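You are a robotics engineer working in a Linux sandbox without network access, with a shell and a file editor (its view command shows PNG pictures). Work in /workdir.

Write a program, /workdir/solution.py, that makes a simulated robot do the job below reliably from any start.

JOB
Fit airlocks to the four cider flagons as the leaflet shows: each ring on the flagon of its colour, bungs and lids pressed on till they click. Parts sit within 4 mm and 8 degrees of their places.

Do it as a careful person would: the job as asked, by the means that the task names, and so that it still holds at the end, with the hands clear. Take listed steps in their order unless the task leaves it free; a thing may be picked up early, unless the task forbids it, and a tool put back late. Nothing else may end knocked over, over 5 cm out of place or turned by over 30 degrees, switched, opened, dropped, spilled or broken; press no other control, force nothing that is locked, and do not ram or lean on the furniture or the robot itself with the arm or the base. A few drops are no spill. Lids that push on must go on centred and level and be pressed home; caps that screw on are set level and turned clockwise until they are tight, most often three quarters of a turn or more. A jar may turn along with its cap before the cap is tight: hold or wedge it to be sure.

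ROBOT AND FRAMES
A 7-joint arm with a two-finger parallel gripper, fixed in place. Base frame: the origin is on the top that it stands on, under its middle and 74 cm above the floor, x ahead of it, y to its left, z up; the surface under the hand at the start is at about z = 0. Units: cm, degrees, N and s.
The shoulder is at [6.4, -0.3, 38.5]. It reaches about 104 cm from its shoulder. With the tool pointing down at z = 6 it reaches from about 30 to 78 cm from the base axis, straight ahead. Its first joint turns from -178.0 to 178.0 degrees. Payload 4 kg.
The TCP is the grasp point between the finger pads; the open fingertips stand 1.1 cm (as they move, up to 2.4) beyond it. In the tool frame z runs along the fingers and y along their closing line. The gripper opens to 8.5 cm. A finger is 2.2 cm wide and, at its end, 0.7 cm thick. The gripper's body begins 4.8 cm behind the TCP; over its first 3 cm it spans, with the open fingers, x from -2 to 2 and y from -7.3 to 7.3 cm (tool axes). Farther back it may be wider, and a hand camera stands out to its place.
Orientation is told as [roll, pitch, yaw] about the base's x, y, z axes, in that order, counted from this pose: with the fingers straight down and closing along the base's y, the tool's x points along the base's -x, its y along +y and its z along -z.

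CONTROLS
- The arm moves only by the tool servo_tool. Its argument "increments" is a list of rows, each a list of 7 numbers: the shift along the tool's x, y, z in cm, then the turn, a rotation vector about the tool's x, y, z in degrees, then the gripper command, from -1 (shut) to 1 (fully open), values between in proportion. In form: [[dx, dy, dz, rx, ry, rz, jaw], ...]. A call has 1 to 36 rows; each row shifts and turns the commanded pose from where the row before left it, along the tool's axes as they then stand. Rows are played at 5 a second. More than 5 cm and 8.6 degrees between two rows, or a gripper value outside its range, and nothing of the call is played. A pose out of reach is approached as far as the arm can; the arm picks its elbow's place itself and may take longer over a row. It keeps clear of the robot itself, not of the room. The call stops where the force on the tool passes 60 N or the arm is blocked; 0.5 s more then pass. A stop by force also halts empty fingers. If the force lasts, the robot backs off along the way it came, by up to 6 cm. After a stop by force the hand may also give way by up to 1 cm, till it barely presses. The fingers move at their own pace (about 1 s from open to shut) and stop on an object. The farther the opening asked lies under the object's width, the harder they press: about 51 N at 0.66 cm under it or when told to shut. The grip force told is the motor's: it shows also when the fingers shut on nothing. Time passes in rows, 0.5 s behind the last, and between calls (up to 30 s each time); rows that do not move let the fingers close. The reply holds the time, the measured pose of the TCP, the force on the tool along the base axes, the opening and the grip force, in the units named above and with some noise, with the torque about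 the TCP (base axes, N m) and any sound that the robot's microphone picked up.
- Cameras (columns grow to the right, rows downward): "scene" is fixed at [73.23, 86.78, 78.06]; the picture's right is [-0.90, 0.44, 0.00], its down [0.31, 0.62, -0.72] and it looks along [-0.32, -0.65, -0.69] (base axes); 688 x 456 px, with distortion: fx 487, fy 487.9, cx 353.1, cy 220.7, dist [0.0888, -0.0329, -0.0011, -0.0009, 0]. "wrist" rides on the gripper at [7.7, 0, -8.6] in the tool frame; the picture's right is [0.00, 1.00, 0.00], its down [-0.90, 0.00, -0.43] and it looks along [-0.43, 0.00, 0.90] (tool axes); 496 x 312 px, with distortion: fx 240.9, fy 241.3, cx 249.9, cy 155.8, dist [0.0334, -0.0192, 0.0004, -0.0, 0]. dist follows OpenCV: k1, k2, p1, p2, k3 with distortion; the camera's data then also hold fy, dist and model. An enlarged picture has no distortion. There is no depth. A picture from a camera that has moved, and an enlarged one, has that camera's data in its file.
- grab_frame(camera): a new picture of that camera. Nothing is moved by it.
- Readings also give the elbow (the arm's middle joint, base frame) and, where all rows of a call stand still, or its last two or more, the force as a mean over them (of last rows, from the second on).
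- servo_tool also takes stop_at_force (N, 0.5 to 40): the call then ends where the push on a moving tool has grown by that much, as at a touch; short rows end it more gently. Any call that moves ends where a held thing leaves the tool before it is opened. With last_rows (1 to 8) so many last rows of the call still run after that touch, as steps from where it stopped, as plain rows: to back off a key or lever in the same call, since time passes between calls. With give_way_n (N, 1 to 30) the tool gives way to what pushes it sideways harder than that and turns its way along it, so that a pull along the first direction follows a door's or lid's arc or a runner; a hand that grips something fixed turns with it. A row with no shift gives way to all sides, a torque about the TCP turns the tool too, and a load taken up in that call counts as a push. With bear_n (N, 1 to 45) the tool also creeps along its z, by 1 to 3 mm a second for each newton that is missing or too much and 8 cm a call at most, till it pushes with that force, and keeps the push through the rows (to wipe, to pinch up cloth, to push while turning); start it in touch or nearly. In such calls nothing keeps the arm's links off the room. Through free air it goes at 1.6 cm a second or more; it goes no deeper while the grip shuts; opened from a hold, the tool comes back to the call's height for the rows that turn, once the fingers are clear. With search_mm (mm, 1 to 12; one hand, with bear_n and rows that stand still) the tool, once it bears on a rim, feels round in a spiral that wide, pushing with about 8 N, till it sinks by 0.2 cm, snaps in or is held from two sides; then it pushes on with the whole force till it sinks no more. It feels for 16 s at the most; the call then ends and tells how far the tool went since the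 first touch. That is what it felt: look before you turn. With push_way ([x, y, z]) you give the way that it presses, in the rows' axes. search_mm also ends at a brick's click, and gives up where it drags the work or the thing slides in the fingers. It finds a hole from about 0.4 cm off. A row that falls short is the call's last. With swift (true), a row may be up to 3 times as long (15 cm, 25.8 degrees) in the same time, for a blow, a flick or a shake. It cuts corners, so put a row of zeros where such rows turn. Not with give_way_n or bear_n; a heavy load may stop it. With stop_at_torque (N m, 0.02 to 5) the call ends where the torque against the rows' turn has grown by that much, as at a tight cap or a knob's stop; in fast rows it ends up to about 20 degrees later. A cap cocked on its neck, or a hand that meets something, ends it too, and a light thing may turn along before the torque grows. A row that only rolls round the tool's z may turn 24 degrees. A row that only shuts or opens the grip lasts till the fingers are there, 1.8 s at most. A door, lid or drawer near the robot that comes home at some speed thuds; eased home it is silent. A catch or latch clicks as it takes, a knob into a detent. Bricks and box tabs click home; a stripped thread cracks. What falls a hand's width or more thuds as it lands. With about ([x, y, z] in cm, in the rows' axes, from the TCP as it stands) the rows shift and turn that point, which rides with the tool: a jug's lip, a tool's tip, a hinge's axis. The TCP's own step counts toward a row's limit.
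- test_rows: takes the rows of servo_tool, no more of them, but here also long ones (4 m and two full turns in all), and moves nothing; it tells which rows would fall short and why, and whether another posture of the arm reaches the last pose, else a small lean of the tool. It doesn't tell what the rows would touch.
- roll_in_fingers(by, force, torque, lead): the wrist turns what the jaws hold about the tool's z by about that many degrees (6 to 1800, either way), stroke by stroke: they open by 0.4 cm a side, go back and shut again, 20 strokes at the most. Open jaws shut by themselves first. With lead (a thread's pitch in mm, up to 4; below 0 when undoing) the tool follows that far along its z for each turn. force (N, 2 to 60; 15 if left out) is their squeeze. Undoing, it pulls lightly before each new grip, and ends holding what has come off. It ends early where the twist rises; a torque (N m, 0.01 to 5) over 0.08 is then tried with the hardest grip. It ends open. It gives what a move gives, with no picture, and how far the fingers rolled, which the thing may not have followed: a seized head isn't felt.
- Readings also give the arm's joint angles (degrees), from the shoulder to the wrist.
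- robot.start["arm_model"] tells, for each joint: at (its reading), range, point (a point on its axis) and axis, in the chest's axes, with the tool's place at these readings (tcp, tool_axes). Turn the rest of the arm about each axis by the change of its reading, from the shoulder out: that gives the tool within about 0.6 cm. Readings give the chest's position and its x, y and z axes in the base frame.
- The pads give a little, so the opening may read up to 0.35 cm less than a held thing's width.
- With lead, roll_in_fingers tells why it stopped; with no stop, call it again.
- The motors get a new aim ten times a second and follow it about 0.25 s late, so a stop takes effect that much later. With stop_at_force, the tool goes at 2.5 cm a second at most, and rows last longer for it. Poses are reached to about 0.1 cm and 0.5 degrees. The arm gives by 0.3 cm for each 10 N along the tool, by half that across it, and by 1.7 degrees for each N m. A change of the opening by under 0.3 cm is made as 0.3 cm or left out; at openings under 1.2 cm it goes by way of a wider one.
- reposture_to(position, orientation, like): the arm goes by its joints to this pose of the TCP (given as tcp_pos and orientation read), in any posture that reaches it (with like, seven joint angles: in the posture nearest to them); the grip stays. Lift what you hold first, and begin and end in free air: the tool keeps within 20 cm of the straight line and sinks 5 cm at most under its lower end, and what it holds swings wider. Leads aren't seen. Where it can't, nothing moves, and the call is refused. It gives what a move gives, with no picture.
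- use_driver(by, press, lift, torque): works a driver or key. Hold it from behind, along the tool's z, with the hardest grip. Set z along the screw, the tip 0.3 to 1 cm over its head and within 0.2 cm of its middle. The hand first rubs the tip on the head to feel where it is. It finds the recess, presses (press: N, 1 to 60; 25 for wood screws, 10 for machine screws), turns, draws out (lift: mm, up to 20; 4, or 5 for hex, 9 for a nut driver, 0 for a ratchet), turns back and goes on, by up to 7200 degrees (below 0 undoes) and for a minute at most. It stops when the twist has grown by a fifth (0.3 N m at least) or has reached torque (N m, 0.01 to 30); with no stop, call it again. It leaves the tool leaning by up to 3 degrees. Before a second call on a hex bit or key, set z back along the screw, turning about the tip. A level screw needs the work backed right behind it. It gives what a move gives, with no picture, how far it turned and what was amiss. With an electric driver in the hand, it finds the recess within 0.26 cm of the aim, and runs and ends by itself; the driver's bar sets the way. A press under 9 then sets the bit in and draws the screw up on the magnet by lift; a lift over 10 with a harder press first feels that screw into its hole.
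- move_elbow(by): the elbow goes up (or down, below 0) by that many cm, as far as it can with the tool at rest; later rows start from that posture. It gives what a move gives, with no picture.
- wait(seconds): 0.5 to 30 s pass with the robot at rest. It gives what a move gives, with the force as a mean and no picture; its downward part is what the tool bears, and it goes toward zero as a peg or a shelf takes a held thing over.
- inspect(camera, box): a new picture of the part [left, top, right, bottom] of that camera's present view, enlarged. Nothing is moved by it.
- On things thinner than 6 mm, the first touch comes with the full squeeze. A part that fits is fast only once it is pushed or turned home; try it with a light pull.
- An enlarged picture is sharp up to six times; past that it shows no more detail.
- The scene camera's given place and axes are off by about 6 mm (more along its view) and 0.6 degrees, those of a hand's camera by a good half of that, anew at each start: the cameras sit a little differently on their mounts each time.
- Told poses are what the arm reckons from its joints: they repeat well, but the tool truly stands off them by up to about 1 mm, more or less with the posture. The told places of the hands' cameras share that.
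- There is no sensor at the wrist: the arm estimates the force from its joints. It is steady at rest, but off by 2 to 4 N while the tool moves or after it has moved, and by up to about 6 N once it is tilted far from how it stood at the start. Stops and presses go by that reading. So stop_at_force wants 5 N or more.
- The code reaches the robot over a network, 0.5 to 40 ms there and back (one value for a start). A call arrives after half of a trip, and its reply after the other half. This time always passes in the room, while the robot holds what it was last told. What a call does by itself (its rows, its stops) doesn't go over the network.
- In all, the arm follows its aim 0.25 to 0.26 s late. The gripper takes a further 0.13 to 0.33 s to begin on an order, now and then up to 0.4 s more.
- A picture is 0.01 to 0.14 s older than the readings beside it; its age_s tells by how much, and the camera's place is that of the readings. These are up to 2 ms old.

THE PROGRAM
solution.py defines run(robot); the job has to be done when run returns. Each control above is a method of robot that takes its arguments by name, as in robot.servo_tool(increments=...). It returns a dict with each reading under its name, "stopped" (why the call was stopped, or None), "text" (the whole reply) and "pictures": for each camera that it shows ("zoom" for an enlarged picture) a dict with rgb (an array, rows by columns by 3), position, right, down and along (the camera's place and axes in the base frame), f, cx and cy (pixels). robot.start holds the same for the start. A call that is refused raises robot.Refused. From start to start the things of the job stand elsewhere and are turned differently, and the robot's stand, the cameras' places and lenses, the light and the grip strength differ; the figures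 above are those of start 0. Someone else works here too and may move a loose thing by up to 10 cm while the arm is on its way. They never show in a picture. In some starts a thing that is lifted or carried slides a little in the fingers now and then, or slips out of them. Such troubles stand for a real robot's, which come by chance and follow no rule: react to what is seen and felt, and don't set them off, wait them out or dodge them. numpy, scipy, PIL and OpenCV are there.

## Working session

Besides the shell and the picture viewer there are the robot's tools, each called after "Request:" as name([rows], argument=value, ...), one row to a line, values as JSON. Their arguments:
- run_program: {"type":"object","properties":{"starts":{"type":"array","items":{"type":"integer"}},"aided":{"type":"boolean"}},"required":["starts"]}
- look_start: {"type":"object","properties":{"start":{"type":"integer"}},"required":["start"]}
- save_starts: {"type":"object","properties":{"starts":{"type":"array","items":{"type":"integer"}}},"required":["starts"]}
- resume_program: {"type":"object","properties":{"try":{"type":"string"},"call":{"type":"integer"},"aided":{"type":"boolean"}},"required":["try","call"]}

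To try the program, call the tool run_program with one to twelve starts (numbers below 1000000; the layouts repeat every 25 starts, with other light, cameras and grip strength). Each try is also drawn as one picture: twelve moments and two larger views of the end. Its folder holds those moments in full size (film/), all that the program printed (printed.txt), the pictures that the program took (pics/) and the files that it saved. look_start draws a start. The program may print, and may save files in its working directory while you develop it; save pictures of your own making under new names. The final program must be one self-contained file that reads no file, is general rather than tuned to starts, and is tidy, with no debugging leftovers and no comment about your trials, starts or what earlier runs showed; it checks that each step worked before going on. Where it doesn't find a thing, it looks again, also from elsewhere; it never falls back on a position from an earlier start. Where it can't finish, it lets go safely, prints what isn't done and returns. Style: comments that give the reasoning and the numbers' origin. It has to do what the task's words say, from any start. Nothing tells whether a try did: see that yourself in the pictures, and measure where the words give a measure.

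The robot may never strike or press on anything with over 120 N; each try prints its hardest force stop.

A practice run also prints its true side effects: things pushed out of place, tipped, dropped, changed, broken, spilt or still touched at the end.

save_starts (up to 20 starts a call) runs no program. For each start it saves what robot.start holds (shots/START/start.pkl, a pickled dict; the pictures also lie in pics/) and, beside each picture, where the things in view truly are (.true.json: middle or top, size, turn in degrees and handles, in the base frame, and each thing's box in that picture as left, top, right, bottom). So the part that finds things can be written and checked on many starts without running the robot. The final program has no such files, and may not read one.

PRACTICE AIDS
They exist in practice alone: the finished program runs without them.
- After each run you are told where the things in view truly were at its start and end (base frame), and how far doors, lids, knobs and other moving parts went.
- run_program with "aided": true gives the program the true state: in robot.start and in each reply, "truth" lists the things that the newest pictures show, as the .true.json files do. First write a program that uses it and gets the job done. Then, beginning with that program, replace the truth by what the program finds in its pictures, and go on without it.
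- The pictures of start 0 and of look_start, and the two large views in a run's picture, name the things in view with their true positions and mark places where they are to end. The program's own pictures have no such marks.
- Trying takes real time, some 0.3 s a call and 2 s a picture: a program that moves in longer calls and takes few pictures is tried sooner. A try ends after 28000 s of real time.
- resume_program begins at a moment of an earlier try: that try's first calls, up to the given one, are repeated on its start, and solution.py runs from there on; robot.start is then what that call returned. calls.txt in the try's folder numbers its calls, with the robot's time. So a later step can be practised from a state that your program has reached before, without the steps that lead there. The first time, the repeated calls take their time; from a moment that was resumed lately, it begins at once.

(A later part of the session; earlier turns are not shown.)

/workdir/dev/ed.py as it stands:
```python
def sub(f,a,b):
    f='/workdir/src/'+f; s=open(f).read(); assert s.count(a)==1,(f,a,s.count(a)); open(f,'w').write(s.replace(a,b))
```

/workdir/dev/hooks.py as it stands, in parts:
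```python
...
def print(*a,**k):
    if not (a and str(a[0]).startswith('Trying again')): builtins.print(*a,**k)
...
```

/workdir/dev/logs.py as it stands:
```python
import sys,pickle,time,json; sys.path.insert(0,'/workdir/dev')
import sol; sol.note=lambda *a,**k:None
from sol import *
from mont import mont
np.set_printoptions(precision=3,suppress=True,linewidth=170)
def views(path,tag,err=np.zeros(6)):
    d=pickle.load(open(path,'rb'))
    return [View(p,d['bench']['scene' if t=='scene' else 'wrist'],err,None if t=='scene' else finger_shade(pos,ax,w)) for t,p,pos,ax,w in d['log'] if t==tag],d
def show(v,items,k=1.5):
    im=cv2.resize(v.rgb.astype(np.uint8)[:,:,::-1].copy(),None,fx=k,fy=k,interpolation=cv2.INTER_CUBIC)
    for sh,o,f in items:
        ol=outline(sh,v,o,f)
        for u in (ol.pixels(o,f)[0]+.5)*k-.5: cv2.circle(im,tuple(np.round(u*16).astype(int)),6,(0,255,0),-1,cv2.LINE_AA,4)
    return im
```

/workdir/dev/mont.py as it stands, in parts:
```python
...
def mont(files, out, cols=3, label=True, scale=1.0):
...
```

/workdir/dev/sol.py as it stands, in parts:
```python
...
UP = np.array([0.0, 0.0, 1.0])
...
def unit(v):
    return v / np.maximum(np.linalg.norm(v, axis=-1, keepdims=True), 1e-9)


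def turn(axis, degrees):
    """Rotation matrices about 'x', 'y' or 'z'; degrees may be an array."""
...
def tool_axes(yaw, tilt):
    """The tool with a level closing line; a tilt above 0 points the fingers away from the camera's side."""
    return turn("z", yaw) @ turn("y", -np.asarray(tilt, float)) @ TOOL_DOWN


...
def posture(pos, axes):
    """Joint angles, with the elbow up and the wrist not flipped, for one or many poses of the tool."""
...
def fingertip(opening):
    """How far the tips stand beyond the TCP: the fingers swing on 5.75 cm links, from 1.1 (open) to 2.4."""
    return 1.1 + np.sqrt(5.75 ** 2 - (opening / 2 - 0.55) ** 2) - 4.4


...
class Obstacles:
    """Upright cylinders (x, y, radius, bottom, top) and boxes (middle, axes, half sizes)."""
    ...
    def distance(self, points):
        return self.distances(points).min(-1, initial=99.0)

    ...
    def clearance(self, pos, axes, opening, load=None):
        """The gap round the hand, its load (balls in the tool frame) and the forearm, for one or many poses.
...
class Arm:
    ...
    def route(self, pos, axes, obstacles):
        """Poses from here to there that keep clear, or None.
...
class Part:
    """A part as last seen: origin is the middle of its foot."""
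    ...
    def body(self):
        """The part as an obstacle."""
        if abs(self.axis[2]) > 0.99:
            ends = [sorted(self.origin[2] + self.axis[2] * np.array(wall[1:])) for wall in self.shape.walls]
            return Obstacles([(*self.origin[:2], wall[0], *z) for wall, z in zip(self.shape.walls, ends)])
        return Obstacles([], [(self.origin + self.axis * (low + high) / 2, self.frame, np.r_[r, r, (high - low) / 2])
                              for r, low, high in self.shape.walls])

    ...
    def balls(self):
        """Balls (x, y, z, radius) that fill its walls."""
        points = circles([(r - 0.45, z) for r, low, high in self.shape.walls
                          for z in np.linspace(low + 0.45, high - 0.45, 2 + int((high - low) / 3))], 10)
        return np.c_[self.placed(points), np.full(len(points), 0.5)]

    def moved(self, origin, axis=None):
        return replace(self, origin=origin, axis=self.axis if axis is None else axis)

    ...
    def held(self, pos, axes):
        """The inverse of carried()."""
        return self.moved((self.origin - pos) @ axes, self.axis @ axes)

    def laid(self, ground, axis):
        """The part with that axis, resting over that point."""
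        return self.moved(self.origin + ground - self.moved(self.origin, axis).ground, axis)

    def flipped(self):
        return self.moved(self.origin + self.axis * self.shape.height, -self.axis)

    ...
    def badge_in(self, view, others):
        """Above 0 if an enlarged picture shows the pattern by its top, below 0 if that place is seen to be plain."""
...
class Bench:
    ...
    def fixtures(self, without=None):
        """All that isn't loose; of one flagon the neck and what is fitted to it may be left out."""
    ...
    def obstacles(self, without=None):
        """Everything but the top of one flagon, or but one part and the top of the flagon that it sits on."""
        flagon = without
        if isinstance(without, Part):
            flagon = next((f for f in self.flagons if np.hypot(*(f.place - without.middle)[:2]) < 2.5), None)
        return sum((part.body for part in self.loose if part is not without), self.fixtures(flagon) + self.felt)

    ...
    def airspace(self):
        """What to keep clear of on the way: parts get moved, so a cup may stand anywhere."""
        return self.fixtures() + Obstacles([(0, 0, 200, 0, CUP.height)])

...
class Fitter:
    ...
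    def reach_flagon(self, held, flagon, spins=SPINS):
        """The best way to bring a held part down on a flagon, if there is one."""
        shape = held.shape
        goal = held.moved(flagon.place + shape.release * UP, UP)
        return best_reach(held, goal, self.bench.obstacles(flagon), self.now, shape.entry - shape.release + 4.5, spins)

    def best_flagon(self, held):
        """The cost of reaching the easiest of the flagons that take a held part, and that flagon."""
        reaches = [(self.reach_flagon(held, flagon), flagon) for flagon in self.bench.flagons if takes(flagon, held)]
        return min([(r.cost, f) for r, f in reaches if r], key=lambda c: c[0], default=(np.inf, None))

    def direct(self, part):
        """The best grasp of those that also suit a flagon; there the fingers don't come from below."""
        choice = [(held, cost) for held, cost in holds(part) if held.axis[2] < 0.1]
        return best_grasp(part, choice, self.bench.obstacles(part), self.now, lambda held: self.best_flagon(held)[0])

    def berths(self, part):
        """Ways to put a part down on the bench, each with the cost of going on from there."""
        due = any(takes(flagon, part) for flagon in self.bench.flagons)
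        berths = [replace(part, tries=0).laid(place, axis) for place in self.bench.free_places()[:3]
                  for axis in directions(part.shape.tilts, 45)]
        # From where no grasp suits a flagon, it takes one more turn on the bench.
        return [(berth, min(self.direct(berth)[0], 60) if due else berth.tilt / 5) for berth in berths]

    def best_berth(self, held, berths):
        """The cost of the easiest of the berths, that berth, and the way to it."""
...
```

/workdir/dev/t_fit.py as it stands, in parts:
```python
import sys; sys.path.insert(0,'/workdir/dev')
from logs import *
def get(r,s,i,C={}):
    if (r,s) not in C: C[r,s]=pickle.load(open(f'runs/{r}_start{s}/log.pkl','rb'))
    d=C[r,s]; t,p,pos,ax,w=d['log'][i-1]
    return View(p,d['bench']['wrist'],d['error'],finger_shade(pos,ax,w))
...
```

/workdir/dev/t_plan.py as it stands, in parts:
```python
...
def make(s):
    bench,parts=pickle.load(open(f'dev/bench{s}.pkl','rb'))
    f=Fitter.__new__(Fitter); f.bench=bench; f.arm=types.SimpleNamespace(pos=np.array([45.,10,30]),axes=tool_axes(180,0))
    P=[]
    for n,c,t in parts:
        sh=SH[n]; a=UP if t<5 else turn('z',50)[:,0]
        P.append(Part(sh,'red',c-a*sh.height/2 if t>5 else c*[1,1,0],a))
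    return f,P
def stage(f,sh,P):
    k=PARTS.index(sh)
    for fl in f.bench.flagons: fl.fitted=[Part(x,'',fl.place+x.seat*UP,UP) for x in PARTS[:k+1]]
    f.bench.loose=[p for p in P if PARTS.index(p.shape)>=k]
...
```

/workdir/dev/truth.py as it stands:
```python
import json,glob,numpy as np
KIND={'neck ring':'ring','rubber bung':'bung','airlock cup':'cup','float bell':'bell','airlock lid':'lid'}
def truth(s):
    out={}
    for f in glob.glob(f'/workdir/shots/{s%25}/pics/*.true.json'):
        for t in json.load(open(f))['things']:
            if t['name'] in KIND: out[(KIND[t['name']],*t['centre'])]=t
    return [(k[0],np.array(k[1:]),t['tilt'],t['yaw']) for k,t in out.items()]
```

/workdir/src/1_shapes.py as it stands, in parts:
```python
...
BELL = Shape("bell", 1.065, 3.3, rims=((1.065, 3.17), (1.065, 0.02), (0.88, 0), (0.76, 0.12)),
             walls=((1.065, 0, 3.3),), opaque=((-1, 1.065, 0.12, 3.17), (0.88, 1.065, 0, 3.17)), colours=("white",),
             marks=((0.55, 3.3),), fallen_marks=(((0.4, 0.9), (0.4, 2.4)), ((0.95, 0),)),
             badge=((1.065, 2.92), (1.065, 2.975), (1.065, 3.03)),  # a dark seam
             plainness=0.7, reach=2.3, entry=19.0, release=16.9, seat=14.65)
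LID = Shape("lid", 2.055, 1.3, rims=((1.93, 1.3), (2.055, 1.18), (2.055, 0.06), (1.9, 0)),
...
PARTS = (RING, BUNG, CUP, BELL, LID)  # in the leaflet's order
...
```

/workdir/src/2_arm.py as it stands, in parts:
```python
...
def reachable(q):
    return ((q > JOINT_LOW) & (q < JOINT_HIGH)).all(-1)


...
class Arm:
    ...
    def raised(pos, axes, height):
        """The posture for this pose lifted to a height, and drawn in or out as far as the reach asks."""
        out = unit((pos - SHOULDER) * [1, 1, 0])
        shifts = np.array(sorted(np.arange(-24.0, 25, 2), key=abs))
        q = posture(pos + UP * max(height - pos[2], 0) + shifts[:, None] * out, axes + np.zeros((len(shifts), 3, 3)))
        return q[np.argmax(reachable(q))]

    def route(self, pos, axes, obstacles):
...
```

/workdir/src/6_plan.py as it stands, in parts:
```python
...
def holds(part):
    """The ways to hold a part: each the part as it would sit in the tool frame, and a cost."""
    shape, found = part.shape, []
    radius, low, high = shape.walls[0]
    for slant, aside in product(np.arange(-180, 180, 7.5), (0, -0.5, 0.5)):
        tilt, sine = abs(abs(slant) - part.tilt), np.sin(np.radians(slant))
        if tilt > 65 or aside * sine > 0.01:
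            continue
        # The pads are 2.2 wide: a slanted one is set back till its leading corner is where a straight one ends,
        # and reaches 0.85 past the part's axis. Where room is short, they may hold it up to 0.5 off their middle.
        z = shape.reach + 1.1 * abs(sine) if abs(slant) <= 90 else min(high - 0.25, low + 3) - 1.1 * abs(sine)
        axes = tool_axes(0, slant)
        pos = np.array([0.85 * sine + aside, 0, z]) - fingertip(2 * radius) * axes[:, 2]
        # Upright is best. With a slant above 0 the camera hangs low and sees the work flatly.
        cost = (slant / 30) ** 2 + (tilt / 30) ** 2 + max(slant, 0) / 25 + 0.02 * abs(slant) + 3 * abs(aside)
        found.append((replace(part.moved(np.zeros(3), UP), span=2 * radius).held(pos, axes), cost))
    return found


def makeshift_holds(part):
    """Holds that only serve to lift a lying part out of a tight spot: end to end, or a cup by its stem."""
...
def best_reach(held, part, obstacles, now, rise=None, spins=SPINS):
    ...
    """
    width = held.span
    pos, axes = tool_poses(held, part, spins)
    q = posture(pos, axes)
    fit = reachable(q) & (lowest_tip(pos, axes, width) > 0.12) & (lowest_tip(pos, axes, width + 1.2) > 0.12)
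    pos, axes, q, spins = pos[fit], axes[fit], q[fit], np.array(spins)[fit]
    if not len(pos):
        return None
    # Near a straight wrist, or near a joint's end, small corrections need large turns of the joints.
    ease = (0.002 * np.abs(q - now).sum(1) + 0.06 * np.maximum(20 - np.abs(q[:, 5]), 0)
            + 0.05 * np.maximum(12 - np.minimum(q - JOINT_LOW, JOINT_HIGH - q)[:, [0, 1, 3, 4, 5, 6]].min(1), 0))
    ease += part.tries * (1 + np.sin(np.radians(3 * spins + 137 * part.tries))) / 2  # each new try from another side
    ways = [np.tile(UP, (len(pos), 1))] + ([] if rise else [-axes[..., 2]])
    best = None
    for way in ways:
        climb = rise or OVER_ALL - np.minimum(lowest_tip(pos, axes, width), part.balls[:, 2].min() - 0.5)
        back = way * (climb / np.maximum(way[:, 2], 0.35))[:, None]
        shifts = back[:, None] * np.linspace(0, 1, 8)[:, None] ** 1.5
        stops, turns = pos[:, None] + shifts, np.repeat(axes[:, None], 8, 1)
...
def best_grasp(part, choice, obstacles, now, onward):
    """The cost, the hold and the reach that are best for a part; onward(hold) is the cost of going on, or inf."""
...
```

View /tmp/m.png

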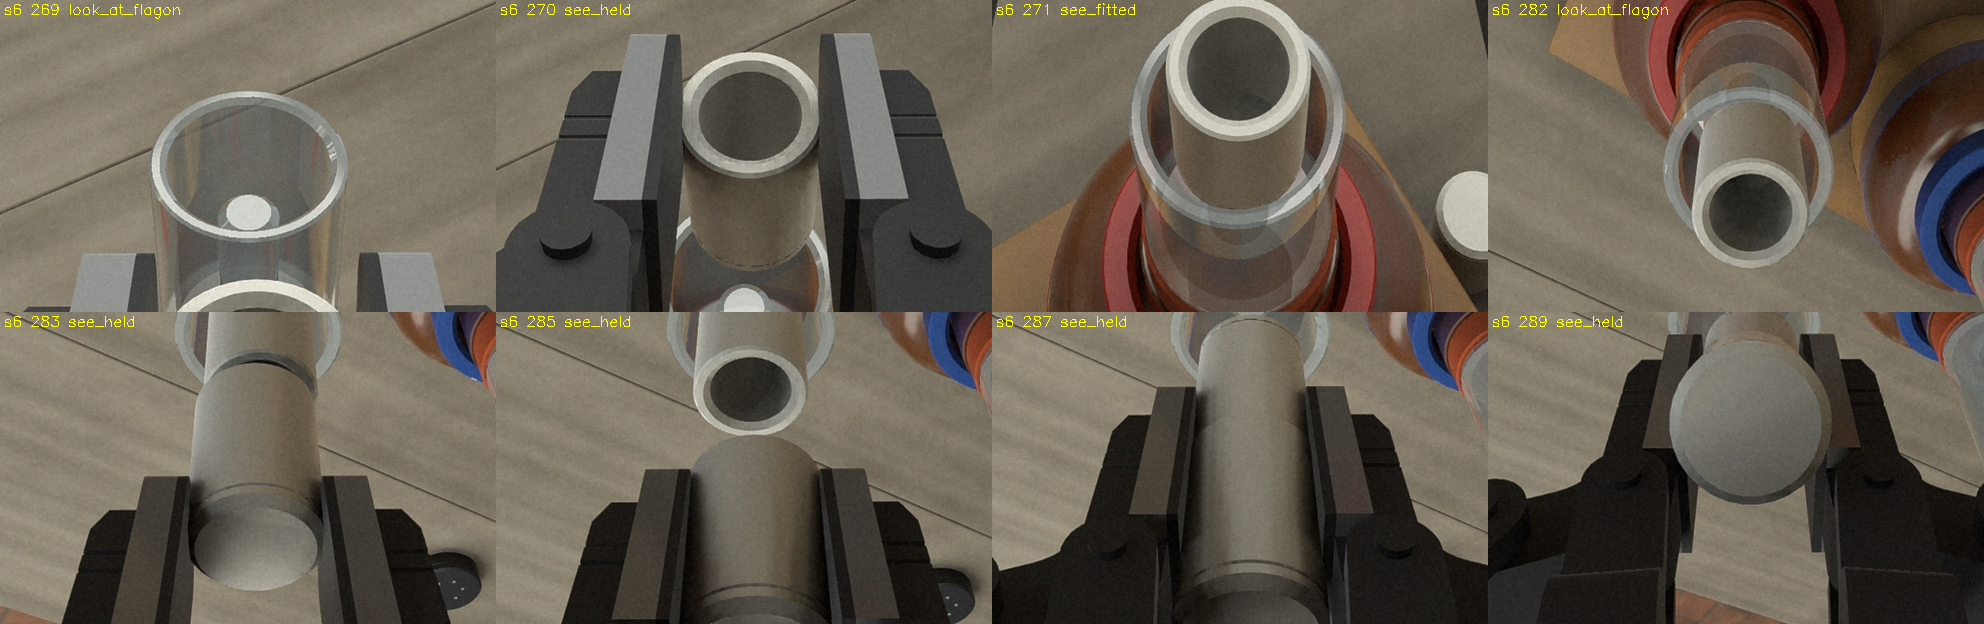

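```bash
cd /workdir && grep -E "\|(259|266|294|310|327)\] (rec|exam)" runs/012_start6/dev.txt | cut -c1-200; grep -h "hover bell" runs/012_start*/dev.txt | grep -v " 0.0$" | cut -c1-150; cat > /tmp/t.py <<'E'
import sys; sys.path.insert(0,'/workdir/dev')
from t_fit import *
ims=[]
for s,i,o,a in ((6,268,[59.59,8.28,1.18],[1,-.04,-.01]),(6,304,[37.83,33.56,1.15],[-.97,.25,.01]),(6,322,[30.61,40.11,1.14],[.55,.83,.03]),(8,275,[38.62,-31.82,1.32],[.56,.83,-.01])):
    v=get('012',s,i); p=Part(BELL,'white',np.array(o),unit(np.array(a)))
    print([round(float(q.badge_in(v,None)),2) for q in (p,p.flipped())])
    ims.append(show(v,[(replace(BELL,rims=BELL.rims+((1.065,2.975),)),p.origin,p.frame)],1))
mont(ims,'/tmp/m.png',4)
E
python3 /tmp/t.py
```

```text
[2130|259] rec 0.67 [0.8, 0.38] [0.8, 1.2, -0.4, -0.6]
[2130|259] examine bell [61.73  8.07  1.07] 90.0 0.9 -> [61.8   7.89  1.33] 89.96 0.69 TRUE bell 0.23 90
[2162|266] rec 0.71 [0.78, 0.21] [-0.5, -0.5, -0.1, 0.0]
[2162|266] examine bell [60.57  8.39  1.65] 0.0 0.62 -> [61.28  8.27  1.16] 90.48 0.76 TRUE bell 0.2 90
[2359|294] rec 0.82 [0.83, 0.37] [1.2, 0.6, 0.0, -0.8]
[2359|294] examine bell [36.88 33.9   1.65] 0.0 0.65 -> [36.21 33.98  1.16] 89.44 0.66 TRUE bell 0.13 90
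[2446|310] rec 0.98 [0.95, 0.98] [0.7, 1.2, -0.5, -0.6]
[2446|310] examine bell [31.19 40.99  1.65] 0.0 0.72 -> [31.57 41.49  1.19] 88.34 0.7 TRUE bell 0.12 90
[2529|327] rec 0.84 [0.9, 0.95] [-0.6, -0.7, -0.2, 0.1]
[2529|327] examine bell [31.91 40.87  1.06] 90.0 0.93 -> [32.03 41.01  1.19] 89.72 0.64 TRUE bell 0.15 90
[1200|159] hover bell [45.88 -9.77  1.13] [-0.02  0.   -0.  ] [-0.06 -1.    0.01] 0.9 1.07
[1597|175] hover bell [ 36.56 -14.15   1.16] [ 0.05  0.01 -0.  ] [-0.48 -0.88  0.01] 0.85 0.92
[2138|261] hover bell [63.45  8.01  1.33] [ 0.09  0.02 -0.  ] [-1.   -0.08  0.  ] 0.72 -0.67
[2167|268] hover bell [59.63  8.33  1.18] [-0.04 -0.05 -0.  ] [ 1.   -0.04 -0.01] 0.85 -0.92
[2414|304] hover bell [37.8  33.55  1.15] [ 0.03  0.01 -0.  ] [-0.97  0.25  0.01] 0.88 -0.24
[2501|322] hover bell [30.67 40.1   1.14] [-0.06  0.01  0.  ] [0.55 0.83 0.03] 0.84 -0.67
[2592|340] hover bell [31.32 39.52  1.18] [-0.06 -0.1  -0.  ] [0.44 0.9  0.  ] 0.87 -0.64
[1683|256] hover bell [41.65 -8.36  1.27] [-0.01  0.02 -0.  ] [-0.96  0.28  0.02] 0.82 0.11
[1853|275] hover bell [ 38.54 -31.85   1.32] [ 0.08  0.03 -0.  ] [ 0.56  0.83 -0.01] 0.76 -0.26
[1897|282] hover bell [ 38.34 -32.33   1.21] [-0.03 -0.03 -0.  ] [ 0.65  0.76 -0.  ] 0.75 -0.39
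[-0.8, 1.04]
[-0.29, -1.39]
[-0.63, -1.07]
[-0.15, -0.99]
```

View /tmp/m.png

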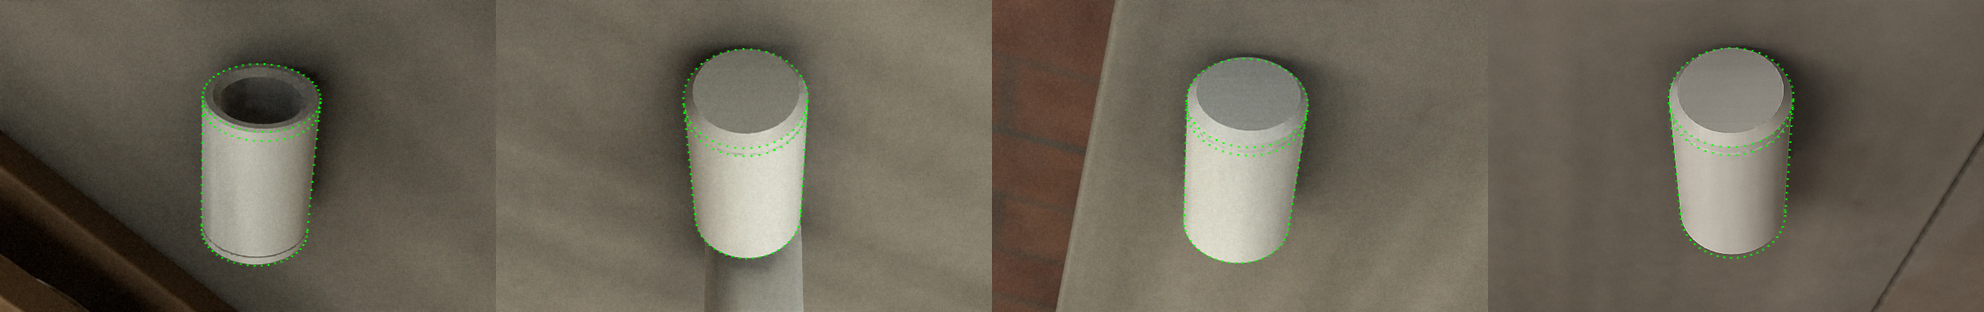

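```bash
cd /workdir && grep -h "DROP" runs/01[12]_start*/dev.txt | cut -d']' -f2- | cut -c7-150 | sed 's/\.0\b//g' | awk '{print}' | sort | head -90; echo; grep -H "left the tool" runs/0{09,10,11,12}_start*/dev.txt | cut -c1-150
```

```text
bell from [-1, -11, 25] [('bell', [-38.7, -21.4, 1.1], 90)]
bell from [-11, 17, 20] [('bell', [-14.9, 16.5, 1.1], 90)]
bell from [-12, -11, 23] [('bell', [22.3, 2.4, 1.1], 90), ('bell', [3.2, -7.7, 1.1], 90), ('bung', [32, -0.3, 1.6], 71)]
bell from [-2, -19, 18] [('cup', [31.7, -20.8, 1.7], 90), ('bell', [28.3, 3.1, 1.1], 90), ('bell', [-4.9, -7.6, 1], 90)]
bell from [-2, -7, 28] [('bell', [4.7, -7.7, 1.1], 90), ('bung', [-16.3, 34.5, 1.5], 180)]
bell from [-21, -7, 19] [('bell', [-22.2, -5.8, 1.1], 90)]
bell from [-27, -1, 15] [('bell', [-28.3, 1.4, 1.1], 90), ('cup', [20.6, -19.9, 1.7], 90), ('bung', [-2.5, 31.4, 1.6], 71), ('bung', [-8.3
bell from [-4, -8, 13] [('bell', [-2.2, -7.6, 1.1], 90)]
bell from [-7, -8, 28] [('cup', [30.5, 10.8, 3.9], 0), ('bell', [9.4, 26.6, 1.7], 180), ('ring', [-40.1, 15.5, 2.7], 90), ('bell', [-9.4, 
bell from [-7, 2, 28] [('bell', [22.3, 2.4, 1.1], 90), ('bell', [18.1, 119.7, -72.9], 90), ('bung', [32, -0.3, 1.6], 71)]
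bell from [0, -12, 28] [('bell', [-15.9, -8.6, 1.1], 90), ('bung', [-16.3, 34.5, 1.5], 180)]
bell from [12, 0, 29] [('bell', [55.8, 50.4, -72.3], 0), ('bell', [16.3, 23.5, 1.7], 180)]
bell from [13, -21, 28] [('ring', [14, 0.3, 11], 0), ('bell', [34.2, -31, 1.1], 90)]
bell from [18, -20, 15] []
bell from [2, 3, 26] [('bell', [1.4, 8.8, 1.7], 180)]
bell from [20, 6, 28] [('cup', [30.5, 10.8, 3.9], 0), ('bell', [9.4, 26.6, 1.7], 180)]
bell from [21, 11, 12] [('ring', [14, 0.3, 11], 0), ('bell', [34.2, -31, 1.1], 90), ('bell', [23.3, 8.7, 1.1], 90)]
bell from [22, 3, 15] [('cup', [31.7, -20.8, 1.7], 90), ('bell', [28.3, 3.1, 1.1], 90)]
bell from [22, 3, 29] [('bell', [22.3, 2.4, 1.1], 90), ('bung', [32, -0.3, 1.6], 71)]
bell from [3, -3, 26] []
bell from [6, -1, 28] [('cup', [30.5, 10.8, 3.9], 0), ('bell', [9.4, 26.6, 1.7], 180), ('bell', [-2.5, -12.9, 1.1], 90)]
blue ring from [-1, -2, 22] [('ring', [21.1, -17.4, 0.6], 0)]
blue ring from [-15, -4, 22] [('ring', [-41.6, -16.5, 0.6], 180)]
bung from [-1, -8, 19] [('bung', [8.7, -16.7, 1.6], 72)]
bung from [-12, 5, 20] [('cup', [14.9, 31.8, 1.7], 90), ('bung', [20.7, 21.5, 1.6], 71)]
bung from [-15, 0, 20] [('bung', [-2.5, 31.4, 1.6], 71), ('lid', [-9.6, 19.7, 0.7], 0), ('bung', [-8.3, 9.1, 1.6], 71)]
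bung from [1, -9, 23] [('bung', [-9.8, -24.1, 1.9], 161)]
bung from [1, 3, 20] [('bung', [-8.3, 9.1, 1.6], 71)]
bung from [11, -3, 22] []
bung from [14, 0, 20] [('cup', [23.6, 7.1, 1.7], 90), ('bung', [27.4, 0.6, 1.6], 71)]
bung from [14, 1, 19] [('bell', [33.3, 11.8, 1.7], 0), ('bung', [32, -0.4, 1.6], 71), ('bung', [33.2, 4.2, 1.6], 71), ('leaflet', [-2.9,
bung from [16, -2, 22] [('bung', [55.1, 11.9, 1.6], 71)]
bung from [16, 5, 22] [('cup', [12.8, 16.6, 1.7], 90), ('bung', [1.7, 14.8, 1.5], 180)]
bung from [17, 2, 22] [('bell', [21.1, -0.2, 1.7], 0), ('bung', [24.9, 14.6, 1.6], 71)]
bung from [17, 4, 22] [('ring', [14.1, 0.3, 11], 0), ('bell', [21.3, 10.9, 1.7], 0), ('bung', [44.7, 25.8, 1.6], 71)]
bung from [18, -15, 14] [('bung', [-8.3, 9.1, 1.6], 71)]
bung from [18, 13, 22] []
bung from [18, 3, 22] [('bell', [21.4, 3.3, 1.7], 0), ('bung', [28.4, 6, 1.5], 180)]
bung from [21, 9, 14] [('bung', [21.3, 9.2, 1.5], 0)]
bung from [21, 9, 22] [('bung', [40.1, 24.1, 1.5], 0)]
bung from [22, 8, 22] [('bung', [29.4, 23.4, 1.6], 71)]
bung from [29, -3, 18] []
bung from [3, 3, 20] [('bung', [-16.3, 34.5, 1.5], 180)]
bung from [30, 9, 14] [('bung', [29.9, 9, 1.5], 0)]
bung from [4, -9, 16] []
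bung from [8, 6, 22] [('cup', [14.9, 31.8, 1.7], 90), ('bung', [20.7, 21.5, 1.6], 71)]
bung from [9, -5, 22] []
cup from [-0, -11, 18] [('cup', [-3.8, -9.3, 1.7], 90)]
cup from [-2, -14, 28] [('cup', [-0.8, -21.6, 1.7], 90), ('cup', [4.6, -0.1, 15.1], 0)]
cup from [1, 0, 24] [('cup', [31.7, -20.8, 1.7], 90), ('cup', [-10.5, -9.9, 1.7], 91)]
cup from [1, 1, 24] [('ring', [14.1, 0.2, 11], 0), ('cup', [7.8, -18.5, 1.7], 90), ('cup', [15, 7.7, 1.7], 90), ('bung', [44.7, 25.8, 
cup from [11, -18, 17] [('cup', [30.5, 10.8, 3.9], 0), ('cup', [10.6, -18.2, 3.9], 0)]
cup from [14, 3, 35] []
cup from [15, 24, 25] []
cup from [16, -14, 21] []
cup from [16, -5, 27] [('ring', [14, 0.3, 11], 0), ('cup', [-0.2, -9, 1.7], 90), ('cup', [6.1, -20.4, 1.7], 91), ('bell', [3, -19.
cup from [16, 25, 25] []
cup from [18, 1, 29] [('cup', [54, 10.2, 1.7], 90), ('cup', [47.7, -0.6, 1.7], 90)]
cup from [25, -18, 29] [('cup', [29.2, 12.5, 1.7], 90), ('cup', [39, 22.5, 1.7], 90), ('cup', [20.6, -19.9, 1.7], 90), ('bung', [-2.4, 3
cup from [29, 2, 28] []
cup from [3, -3, 24] [('cup', [-67.6, 91, -72.3], 90), ('cup', [-28, -15.4, 1.7], 90)]
cup from [3, -6, 23] [('ring', [14.1, 0.2, 11], 0), ('cup', [7.8, -18.5, 1.7], 90), ('bung', [44.7, 25.8, 1.6], 71)]
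cup from [3, 4, 24] [('cup', [-67.6, 91, -72.3], 90)]
cup from [30, 11, 28] [('cup', [30.5, 10.8, 3.9], 0)]
cup from [32, -29, 14] [('cup', [31.6, -20.9, 1.7], 90), ('bung', [36.1, 24.2, 1.6], 72)]
cup from [39, 4, 34] [('cup', [29.2, 12.5, 1.7], 90), ('cup', [39, 22.5, 1.7], 90), ('bung', [-2.4, 31.4, 1.6], 71), ('bung', [-8.3, 9.1
cup from [5, -4, 24] [('bell', [-4.4, -7.5, 1.7], 0), ('cup', [-1.5, -15.7, 1.7], 90), ('cup', [4.6, -0.1, 15.1], 0)]
cup from [5, 0, 23] [('cup', [4.6, -0.1, 15.1], 0)]
cup from [6, 6, 28] [('ring', [14, 0.3, 11], 0), ('cup', [-68.6, -11.5, -72.3], 90), ('cup', [6.1, -20.4, 1.7], 91)]
cup from [6, 9, 28] [('cup', [16.7, 16, 3.9], 180), ('cup', [-1.5, 8.6, 1.7], 90)]
cup from [9, 27, 32] [('cup', [11.8, 24.8, 1.7], 90)]
green ring from [-10, 2, 20] [('bell', [-11.1, 8.2, 1.7], 0), ('ring', [-7.2, 9.5, 0.6], 180)]
green ring from [-14, 1, 18] [('ring', [-40.1, 15.5, 2.7], 90)]
green ring from [-16, 3, 18] [('ring', [-18.8, 22.6, 0.6], 0)]
green ring from [-16, 4, 21] []
green ring from [-24, -5, 22] [('ring', [-30.3, -6.7, 0.6], 0)]
green ring from [-30, -7, 12] [('ring', [-29.4, -6.8, 0.6], 0)]
green ring from [-32, -17, 10] [('ring', [-31.6, -17.1, 0.6], 0)]
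lid from [-1, -13, 12] [('bell', [4.7, -7.7, 1.1], 90), ('bung', [-16.4, 34.5, 1.5], 180), ('lid', [-8.3, -17.1, 0.7], 0)]
lid from [-14, -15, 28] [('cup', [-67.4, 91, -72.3], 90), ('lid', [-8.1, -17, 0.7], 0)]
lid from [-16, -11, 12] [('cup', [-14.4, 56.1, -72.3], 90), ('lid', [-37, 0.7, 1.4], 24), ('lid', [-4.7, -22.3, 0.7], 0)]
lid from [-16, -17, 19] [('cup', [-14.4, 56.1, -72.3], 90), ('lid', [-37, 0.7, 1.4], 24)]
lid from [-17, -13, 28] [('bell', [28.3, 3.1, 1.1], 90)]
lid from [-18, 0, 28] [('cup', [-14.4, 56.1, -72.3], 90), ('lid', [-37, 0.7, 1.4], 24), ('lid', [-4.7, -22.3, 0.7], 0)]
lid from [-19, 1, 24] [('bell', [-14.9, 16.5, 1.1], 90)]
lid from [-20, -17, 29] []
lid from [-21, -8, 28] [('bell', [9.4, 26.6, 1.7], 180), ('ring', [-40.1, 15.5, 2.7], 90), ('lid', [-20.6, -11.2, 0.7], 180)]
lid from [-27, -7, 20] []
lid from [-27, 4, 21] [('bell', [-14.9, 16.5, 1.1], 90), ('lid', [-26.8, 5.1, 0.7], 180)]
lid from [-32, -21, 30] []

runs/010_start4/dev.txt:[166|22] TROUBLE the part has left the fingers [51.83 15.07 22.18] ['heard: thud', 'stopped in row 21: the held thing left the
runs/010_start4/dev.txt:[1041|126] TROUBLE the part has left the fingers [60.08 12.87 28.19] ['heard: thud', 'stopped in row 13: the held thing left t
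runs/010_start5/dev.txt:[801|94] TROUBLE the part has left the fingers [47.11 46.31 12.35] ['stopped in row 10: the held thing left the tool; the comm
runs/010_start5/dev.txt:[831|99] TROUBLE the part has left the fingers [41.77 48.87  8.59] ['stopped in row 6: the held thing left the tool; the comma
runs/011_start10/dev.txt:[1615|251] TROUBLE the part has left the fingers [38.   -6.05 12.5 ] ['heard: thud', 'stopped in row 10: the held thing left 
runs/011_start9/dev.txt:[981|117] TROUBLE the part has left the fingers [34.8  40.71 37.19] ['heard: thud', 'stopped in row 13: the held thing left th
runs/012_start6/dev.txt:[1800|213] TROUBLE the part has left the fingers [60.88 38.83 28.4 ] ['heard: thud', 'stopped in row 6: the held thing left th
runs/012_start6/dev.txt:[1975|233] TROUBLE the part has left the fingers [50.11 45.19 10.72] ['stopped in row 8: the held thing left the tool; the com
runs/012_start6/dev.txt:[2117|254] TROUBLE the part has left the fingers [56.04  3.25 23.51] ['heard: thud', 'stopped in row 14: the held thing left t
runs/012_start6/dev.txt:[2150|261] TROUBLE the part has left the fingers [60.23  7.    9.59] ['stopped in row 5: the held thing left the tool; the com
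runs/012_start8/dev.txt:[1197|146] TROUBLE the part has left the fingers [46.01 26.98 27.55] ['heard: thud', 'stopped in row 17: the held thing left t
runs/012_start8/dev.txt:[1911|282] TROUBLE the part has left the fingers [ 42.15 -29.16  19.98] ['heard: thud', 'stopped in row 4: the held thing left
runs/012_start9/dev.txt:[982|123] TROUBLE the part has left the fingers [38.05 43.74 12.6 ] ['stopped in row 10: the held thing left the tool; the com
runs/012_start9/dev.txt:[1018|130] TROUBLE the part has left the fingers [45.25 32.99 33.68] ['heard: thud', 'stopped in row 13: the held thing left t
```

```bash
cd /workdir && grep -B14 -A6 "doesn't go on" runs/012_start12/dev.txt | cut -c1-170; grep -B4 -A1 "no clear way" runs/012_start9/dev.txt | cut -c1-330; grep -h STRAIGHTEN runs/012_start*/dev.txt | cut -c1-330 | head; for s in 3 6 8 9 30; do tail -n 3 runs/012_start$s/printed.txt | cut -c1-150; done
```

```text
[1200|159] hover bell [45.88 -9.77  1.13] [-0.02  0.   -0.  ] [-0.06 -1.    0.01] 0.9 1.07
[1210|159] grip None [ 0.79  0.   -0.61] [-0.09 -0.11  0.  ] 2.04 35.3 [ 0.2  1.2 -0.5]
[1220|160] target 6 -1.5 [ 0.03  0.14 -0.  ] 0.77
[1224|161] held bell [ 0.33 -0.11  0.9 ] 12.12 0.87 2.0
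[1228|161] down stop [ 0.08 -0.03  1.54] [3.3 1.1 0.1] 2.0 4
[1232|162] target 4 -1.5 [-0.01 -0.06 -0.01] 0.9
[1234|163] held bell [-0.22  0.02  0.24] 0.13 0.67 2.0
[1239|163] down stop [-0.03  0.    1.12] [1.7 0.9 0.9] 2.0 4
[1242|164] target 4 -1.5 [ 0.01 -0.   -0.01] 0.89
[1245|165] held bell [ 0.01 -0.01 -0.05] 0.87 0.75 2.0
[1250|165] down stop [-0.03  0.05  1.24] [ 2.3 -0.2 -0.2] 2.0 4
[1253|166] target 4 -1.5 [-0.02 -0.01 -0.01] 0.89
[1255|167] held bell [0.01 0.   0.09] 1.61 0.66 1.96
[1261|167] down stop [ 0.03 -0.    1.15] [1.7 1.9 0.6] 1.96 4
[1262|167] TROUBLE the bell doesn't go on [47.84  6.39 29.37] []
[1262|168] held bell [-0.05  0.01  0.23] 1.34 0.65 1.96
[1271|169] held bell [-0.16  0.01  0.39] 1.56 0.82 1.96
[1281|169] put down [40.19 28.96  0.  ] 0.0 [-0.07 -0.06  0.06]
[1293|173] rec 1.19 [1.3, 1.08] [0.0, 0.9, 0.0, -1.4]
[1293|173] examine bell [40.93 28.35  1.65] 0.0 1.12 -> [41.18 28.3   1.89] 0.7 0.74
[1293|173] plan bell [64.24 -3.36  1.65] 0.0 1.16 0.5
[2132|266] hover lid [44.66 -5.41  1.27] [0.12 0.34 0.  ] [-0. -0. -1.] 0.65 0.0
[2142|266] grip None [0.71 0.   0.71] [0.07 0.04 0.08] 4.09 32.5 [-3.5  0.7  2. ]
[2144|267] held lid [-0.02  0.06 -0.09] 0.26 0.79 4.09
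[2144|267] STRAIGHTEN [44.53 -6.02 12.48] [44.57 -5.98 12.56] []
[2153|267] TROUBLE there is no clear way for the hand [47.51 -6.42 41.99] []
[2153|268] held lid [ 0.13 -0.12 -0.23] 1.18 0.75 4.09
[664|90] STRAIGHTEN [55.36 28.73 19.5 ] [55.33 28.7  19.46] []
[704|93] STRAIGHTEN [51.64 -5.2  12.21] [51.84 -5.17 12.35] []
[1345|168] STRAIGHTEN [ 45.78 -16.22  14.47] [ 45.68 -16.16  14.42] []
[1377|170] STRAIGHTEN [ 41.95 -16.09  12.69] [ 42.04 -15.9   12.65] []
[136|17] STRAIGHTEN [ 19.51 -22.25  19.62] [ 20.35 -20.02  20.34] ['out of reach, approached as far as the arm can: row 1 (row 1: joint 6, 7 at its end (1 is at the shoulder); short by 0.4 cm and 3.0 degrees)']
[1286|157] STRAIGHTEN [-36.65  13.12  18.44] [-35.85  27.85  17.48] ["out of reach, approached as far as the arm can: row 1 (row 1: the arm would meet the robot's body; short by 1.6 cm and 3.0 degrees)"]
[3139|398] STRAIGHTEN [-36.6   13.1   18.44] [-34.55  28.19  17.12] ["out of reach, approached as far as the arm can: row 2 (row 2: the arm would meet the robot's body; short by 2.2 cm and 6.0 degrees)", 'stops so far: 1, the hardest at 63 N']
[1696|256] STRAIGHTEN [38.05 -7.49 12.55] [38.09 -7.54 12.64] []
[685|91] STRAIGHTEN [43.59 42.62 13.82] [43.62 42.63 13.76] []
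[720|93] STRAIGHTEN [35.   23.26 13.24] [35.04 23.22 13.27] []
No lid for the blue flagon is to be found.
Not done on the green flagon: bung, cup, bell, lid
Not done on the blue flagon: lid
No bell for the green flagon is to be found.
Not done on the green flagon: bell, lid
Not done on the blue flagon: bell, lid
No bell for the green flagon is to be found.
Not done on the green flagon: bell, lid
Not done on the blue flagon: cup, bell, lid
No cup for the green flagon is to be found.
Not done on the green flagon: cup, bell, lid
No bung for the green flagon is to be found.
Not done on the green flagon: bung, cup, bell, lid
```

```bash
cd /workdir && cat dev/t_plan3.py dev/replay.py
```

```text
import sys; sys.path.insert(0,'/workdir/dev')
from t_plan import *
import collections
rng=np.random.default_rng(int(sys.argv[1])); C=collections.Counter(); T=[]
for s in map(int,sys.argv[2:]):
    f,P=make(s); f.bench.dismissed=[]; f.bench.felt=Obstacles(); mid,ax=f.bench.row; n=0
    while n<16:
        sh=PARTS[rng.integers(5)]; u,v=rng.uniform(-30,38),rng.uniform(-26,12); c=mid+ax@[u,v,0]
        tilt=sh.tilts[1] if rng.random()<.7 and sh not in (RING,LID) else rng.choice(sh.tilts)
        p=Part(sh,'red',np.zeros(3),UP).laid(c,turn('z',rng.uniform(0,360))@turn('y',tilt)@UP)
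        stage(f,sh,[q for q in P if q.body.distance(p.balls[:,:3]).min()>2.5]+[p])
        g=f.bench.fixtures().distance(p.balls[:,:3]).min()-.45
        if not 0<g<1.5 or f.bench.fixtures().distance(c+np.arange(3,30)[:,None]*UP).min()<-.5: continue
        n+=1; t=time.time(); fl=f.bench.flagons[rng.integers(4)]; fl.fitted=fl.fitted[:-1]; fl.colour='red'
        cost,h,r=f.direct(p); tag='direct'
        if h is None:
            b=f.berths(p); cost,h,r=best_grasp(p,holds(p)+makeshift_holds(p),f.bench.obstacles(p),f.now,lambda h:f.best_berth(h,b)[0])
            tag='NONE' if h is None else 'makeshift' if h.span!=2*sh.radius else 'move2' if cost>60 else 'move'
        T.append(time.time()-t); C[(sh.name,round(p.tilt),tag)]+=1
        if tag=='NONE': print(s,sh.name,'tilt',round(p.tilt),'axis',(p.axis@ax).round(1),'r',np.hypot(*c[:2]).round(),'uv',round(u,1),round(v,1),'gap',round(g,1))
print(sorted(C.items()),np.percentile(T,[50,90,100]))
import sys; sys.path.insert(0,'/workdir/dev')
from logs import *
from truth import truth
def setup(run,s):
    d=pickle.load(open(f'runs/{run}_start{s}/log.pkl','rb'))
    st=pickle.load(open(f'shots/{s%25}/start.pkl','rb')); v=View(st['pictures']['scene'],bench_colour(st['pictures']['scene']['rgb']))
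    o,b,sc=find_row([v]); L=find_leaflet(v,o,b); B=find_block(v,o,b)
    bench=Bench(o,L[1],L[:2],B[:2])
    for fl,p in zip(bench.flagons,d['necks']): fl.place=p
    vs=[(t,View(p,d['bench']['wrist'],d['error'],finger_shade(pos,ax,w))) for t,p,pos,ax,w in d['log']]
    return d,bench,vs
if __name__=='__main__':
    d,bench,vs=setup(sys.argv[1],int(sys.argv[2]))
    print([(k,c,t,y) for k,c,t,y in truth(int(sys.argv[2])) if t>5])
    for i,(t,v) in enumerate(vs,1):
        if 'dist' not in v.picture: continue
        before=list(bench.loose); bench.update(v)
        gone=[p for p in before if p not in bench.loose]; new=[p for p in bench.loose if p not in before]
        f=lambda p:f"{p} {p.middle[:2].round().astype(int)} z{p.axis[2]:.0f} s{p.score:.2f}"
        if gone or (new and i>14) or any(p.axis[2]<.9 for p in new): print(i,t,'GONE',[f(p)+f" now {p.sought(v,.8,bench.obstacles(p)).score:.2f} px{v.project(p.middle).round()}" for p in gone],'NEW',[f(p) for p in new if i>14 or p.axis[2]<.9])
```

```bash
cd /workdir && sed -n 1,30p dev/t_plan.py; python3 - <<'E'
import sys; sys.path.insert(0,'dev')
from ed import sub
sub('1_shapes.py',"plainness=0.7, reach=2.3, entry=19.0, release=16.9, seat=14.65)","plainness=0.7, reach=1.95, entry=19.0, release=17.25, seat=14.65)")
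sub('6_plan.py',"""        # Upright is best. With a slant above 0 the camera hangs low and sees the work flatly.
        cost = (slant / 30) ** 2 + (tilt / 30) ** 2 + max(slant, 0) / 25 + 0.02 * abs(slant) + 3 * abs(aside)
        found.append((replace(part.moved(np.zeros(3), UP), span=2 * radius).held(pos, axes), cost))
""","""        held = replace(part.moved(np.zeros(3), UP), span=2 * radius).held(pos, axes)
        x, _, z = (held.origin + np.arange(low + 0.05, high - 0.1, 0.05)[:, None] * held.axis).T
        touch = 0.05 * ((np.abs(x) < 1.1) & (z < fingertip(held.span))).sum()  # the length of wall between the pads
        # Upright is best. With a slant above 0 the camera hangs low and sees the work flatly.
        cost = (slant / 30) ** 2 + (tilt / 30) ** 2 + max(slant, 0) / 25 + 0.02 * abs(slant) + 3 * abs(aside)
        if touch > 0.37:
            found.append((held, cost + 6 * max(0.8 - touch, 0)))
""")
E
dev/build.sh dev/hooks.py
cat > dev/t_route.py <<'E'
import sys; sys.path.insert(0,'/workdir/dev')
from t_plan import *
import collections
rng=np.random.default_rng(int(sys.argv[1])); C=collections.Counter(); BAD=[]
for s in map(int,sys.argv[2:]):
    f,P=make(s); f.bench.dismissed=[]; f.bench.felt=Obstacles(); mid,ax=f.bench.row; n=0
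    while n<12:
        sh=PARTS[rng.integers(5)]; u,v=rng.uniform(-40,40),rng.uniform(-26,22); c=mid+ax@[u,v,0]
        tilt=rng.choice(sh.tilts[1:])
        p=Part(sh,'red',np.zeros(3),UP).laid(c,turn('z',rng.uniform(0,360))@turn('y',tilt)@UP)
        stage(f,sh,[q for q in P if q.body.distance(p.balls[:,:3]).min()>2.5]+[p])
        g=f.bench.fixtures().distance(p.balls[:,:3]).min()-.45
        if not 0<g or f.bench.fixtures().distance(c+np.arange(3,30)[:,None]*UP).min()<-.5: continue
        n+=1; fl=f.bench.flagons[rng.integers(4)]; fl.fitted=fl.fitted[:-1]; fl.colour='red'
        arm=f.arm; arm.pos,arm.axes=np.array([45.,0,30]),tool_axes(180,0); arm.load=None
        cost,h,r=f.direct(p)
        if h is None:
            b=f.berths(p); cost,h,r=best_grasp(p,holds(p)+makeshift_holds(p),f.bench.obstacles(p),f.now,lambda h:f.best_berth(h,b)[0])
            if h is None: C['none']+=1; continue
            r2=f.best_berth(h,b)[2]
        else: r2=f.reach_flagon(h,f.best_flagon(h)[1])
        air=f.bench.airspace(); arm.width=arm.opening=r.opening
        for tag,(a,b_,load) in dict(to=((arm.pos,arm.axes),(r.pos+r.back,r.axes),None),carry=((r.pos+r.back,r.axes),(r2.pos+r2.back,r2.axes),h.balls),home=((r2.pos+r2.back,r2.axes),(arm.pos,arm.axes),None)).items():
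            arm.pos,arm.axes=a; arm.load=load; w=arm.route(*b_,air)
            C[tag,w is not None]+=1
            if w is None: BAD.append((a,b_,load,air,arm.width)); print(s,tag,sh.name,tilt,a[0].round(),posture(*a).round(),b_[0].round(),posture(*b_).round(),air.clearance(np.array([a[0],b_[0]]),np.array([a[1],b_[1]]),arm.width,load).round(1))
print(C); pickle.dump(BAD,open('/tmp/bad.pkl','wb'))
E
OMP_NUM_THREADS=1 timeout 550 python3 dev/t_route.py 1 0 1 2 4 5 7
```

```text
import sys; sys.path.insert(0,'/workdir/dev')
from logs import *
import types
SH={p.name:p for p in PARTS}
def make(s):
    bench,parts=pickle.load(open(f'dev/bench{s}.pkl','rb'))
    f=Fitter.__new__(Fitter); f.bench=bench; f.arm=types.SimpleNamespace(pos=np.array([45.,10,30]),axes=tool_axes(180,0))
    P=[]
    for n,c,t in parts:
        sh=SH[n]; a=UP if t<5 else turn('z',50)[:,0]
        P.append(Part(sh,'red',c-a*sh.height/2 if t>5 else c*[1,1,0],a))
    return f,P
def stage(f,sh,P):
    k=PARTS.index(sh)
    for fl in f.bench.flagons: fl.fitted=[Part(x,'',fl.place+x.seat*UP,UP) for x in PARTS[:k+1]]
    f.bench.loose=[p for p in P if PARTS.index(p.shape)>=k]
def plan(f,p,fl):
    keep=fl.fitted; fl.fitted=keep[:-1]
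    c,h,r=f.direct(p,[fl]); tag='direct'
    if h is None:
        c,h,r=best_grasp(p,f.bench.obstacles(p),f.now,lambda h:0); tag='detour' if h else 'NONE'
    fl.fitted=keep
    return tag,c,h,r
if __name__=='__main__':
  rng=np.random.default_rng(int(sys.argv[1]))
  for s in map(int,sys.argv[2:]):
    f,P=make(s); out=[]; t=time.time()
    for p in P:
        stage(f,p.shape,P); tag,c,h,r=plan(f,p,f.bench.flagons[rng.integers(4)])
        if c>9 or tag!='direct': out.append(f'{p.shape.name}{p.middle[:2].round()} {tag} {c:.0f}')Traceback (most recent call last):
  File "/workdir/dev/t_route.py", line 24, in <module>
    arm.pos,arm.axes=a; arm.load=load; w=arm.route(*b_,air)
                                         ^^^^^^^^^
AttributeError: 'types.SimpleNamespace' object has no attribute 'route'
```

```bash
cd /workdir && sed -i "s/f.arm=types.SimpleNamespace(pos=np.array(\[45.,10,30\]),axes=tool_axes(180,0))/f.arm=Arm.__new__(Arm); f.arm.pos=np.array([45.,10,30]); f.arm.axes=tool_axes(180,0)/" dev/t_plan.py && OMP_NUM_THREADS=1 timeout 550 python3 dev/t_route.py 1 0 1 2 4 5 7
```

```text
0 carry bell 180 [19.  4. 13.] [ 30.  50.   0. 124.   7.  51.   1.] [55. -0. 12.] [-25.  50.  -0. 122.  78. -43. -12.] [2. 2.]
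4 carry cup 180 [ 42. -13.  14.] [ 15.  54.   0. 107.  51.  63.  18.] [46. -2. 13.] [-31.  44.  -0. 134.  79. -37.  -3.] [2. 2.]
4 carry bell 180 [45. -8. 13.] [14. 55.  0. 98. 39. 64. 24.] [29. 36. 12.] [ 32.  50.   0. 139.  51. -51.  10.] [2. 2.]
5 carry bell 180 [64. -8. 13.] [   7.   49.    0.  106.  -88.  -29. -137.] [37. 33. 12.] [ 79.  55.   0. 127. -77. -53.  -3.] [2. 2.]
5 carry bell 180 [59. 30. 13.] [51. 61.  0. 81. 59. 56. 49.] [37. 33. 12.] [ 74.  50.   0. 127. -78. -44.   5.] [2. 2.]
5 carry lid 180 [26.  1. 12.] [ 41.  50.   0. 127.  32.  47.   2.] [38. 31. 13.] [ 17.  49.   0. 133.  64. -47.  14.] [2.  1.9]
5 home lid 180 [38. 31. 13.] [ 17.  49.   0. 133.  64. -47.  14.] [45.  0. 30.] [  0.  18.   0. 106.  -0.  56.  -0.] [2.5 9.1]
5 carry cup 180 [57. -3. 14.] [-31.  57.  -0.  97. -65.  60. -30.] [38. 32. 13.] [ 22.  45.   0. 126.  80. -35. -15.] [2. 2.]
5 home cup 180 [38. 32. 13.] [ 22.  45.   0. 126.  80. -35. -15.] [45.  0. 30.] [  0.  18.   0. 106.  -0.  56.  -0.] [2.6 8.9]
5 carry cup 180 [62. -9. 14.] [13. 71.  0. 57. 44. 86. 44.] [38. 32. 13.] [ 22.  45.   0. 126.  80. -35. -15.] [2. 2.]
5 to bell 90 [45.  0. 30.] [  0.  18.   0. 106.  -0.  56.  -0.] [ 31. -26.  12.] [-88.  56.  -0. 134.  89. -52.  12.] [8.7 2.4]
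5 carry bell 90 [ 31. -26.  12.] [-88.  56.  -0. 134.  89. -52.  12.] [39. -2. 28.] [-2. 39. -0. 87.  1. 91.  2.] [2.  4.5]
7 carry bell 180 [52. 32. 13.] [ 50.  79.   0.  34.  28. 103.  38.] [ 40. -31.  12.] [-14.  50.  -0. 125. -81. -44.   8.] [2. 2.]
Counter({('to', True): 71, ('home', True): 70, ('carry', True): 62, ('carry', False): 10, ('home', False): 2, ('to', False): 1})
```

```bash
cd /workdir && python3 - <<'E'
import sys; sys.path.insert(0,'dev')
from ed import sub
sub('2_arm.py',"""        return q[np.argmax(reachable(q))]
""","""        start = posture(pos, axes)
        q[np.abs(q[:, 6] - start[6]) > 70, 4:] = start[4:]  # rather than flip over, the wrist stays as it is
        return q[np.argmax(reachable(q))]
""")
sub('6_plan.py',"""    ease = (0.002 * np.abs(q - now).sum(1) + 0.06 * np.maximum(20 - np.abs(q[:, 5]), 0)
""","""    ease = (0.002 * np.abs(q - now).sum(1) + 0.06 * np.clip(20 - q[:, 5], 0, 30)
""")
sub('6_plan.py',"""    # Near a straight wrist, or near a joint's end, small corrections need large turns of the joints.""","""    # Near or past a straight wrist, or near a joint's end, small corrections need large turns of the joints.""")
E
dev/build.sh dev/hooks.py; OMP_NUM_THREADS=1 timeout 550 python3 dev/t_route.py 1 0 1 2 4 5 7
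```

```text
Counter({('to', True): 72, ('carry', True): 72, ('home', True): 72})
```

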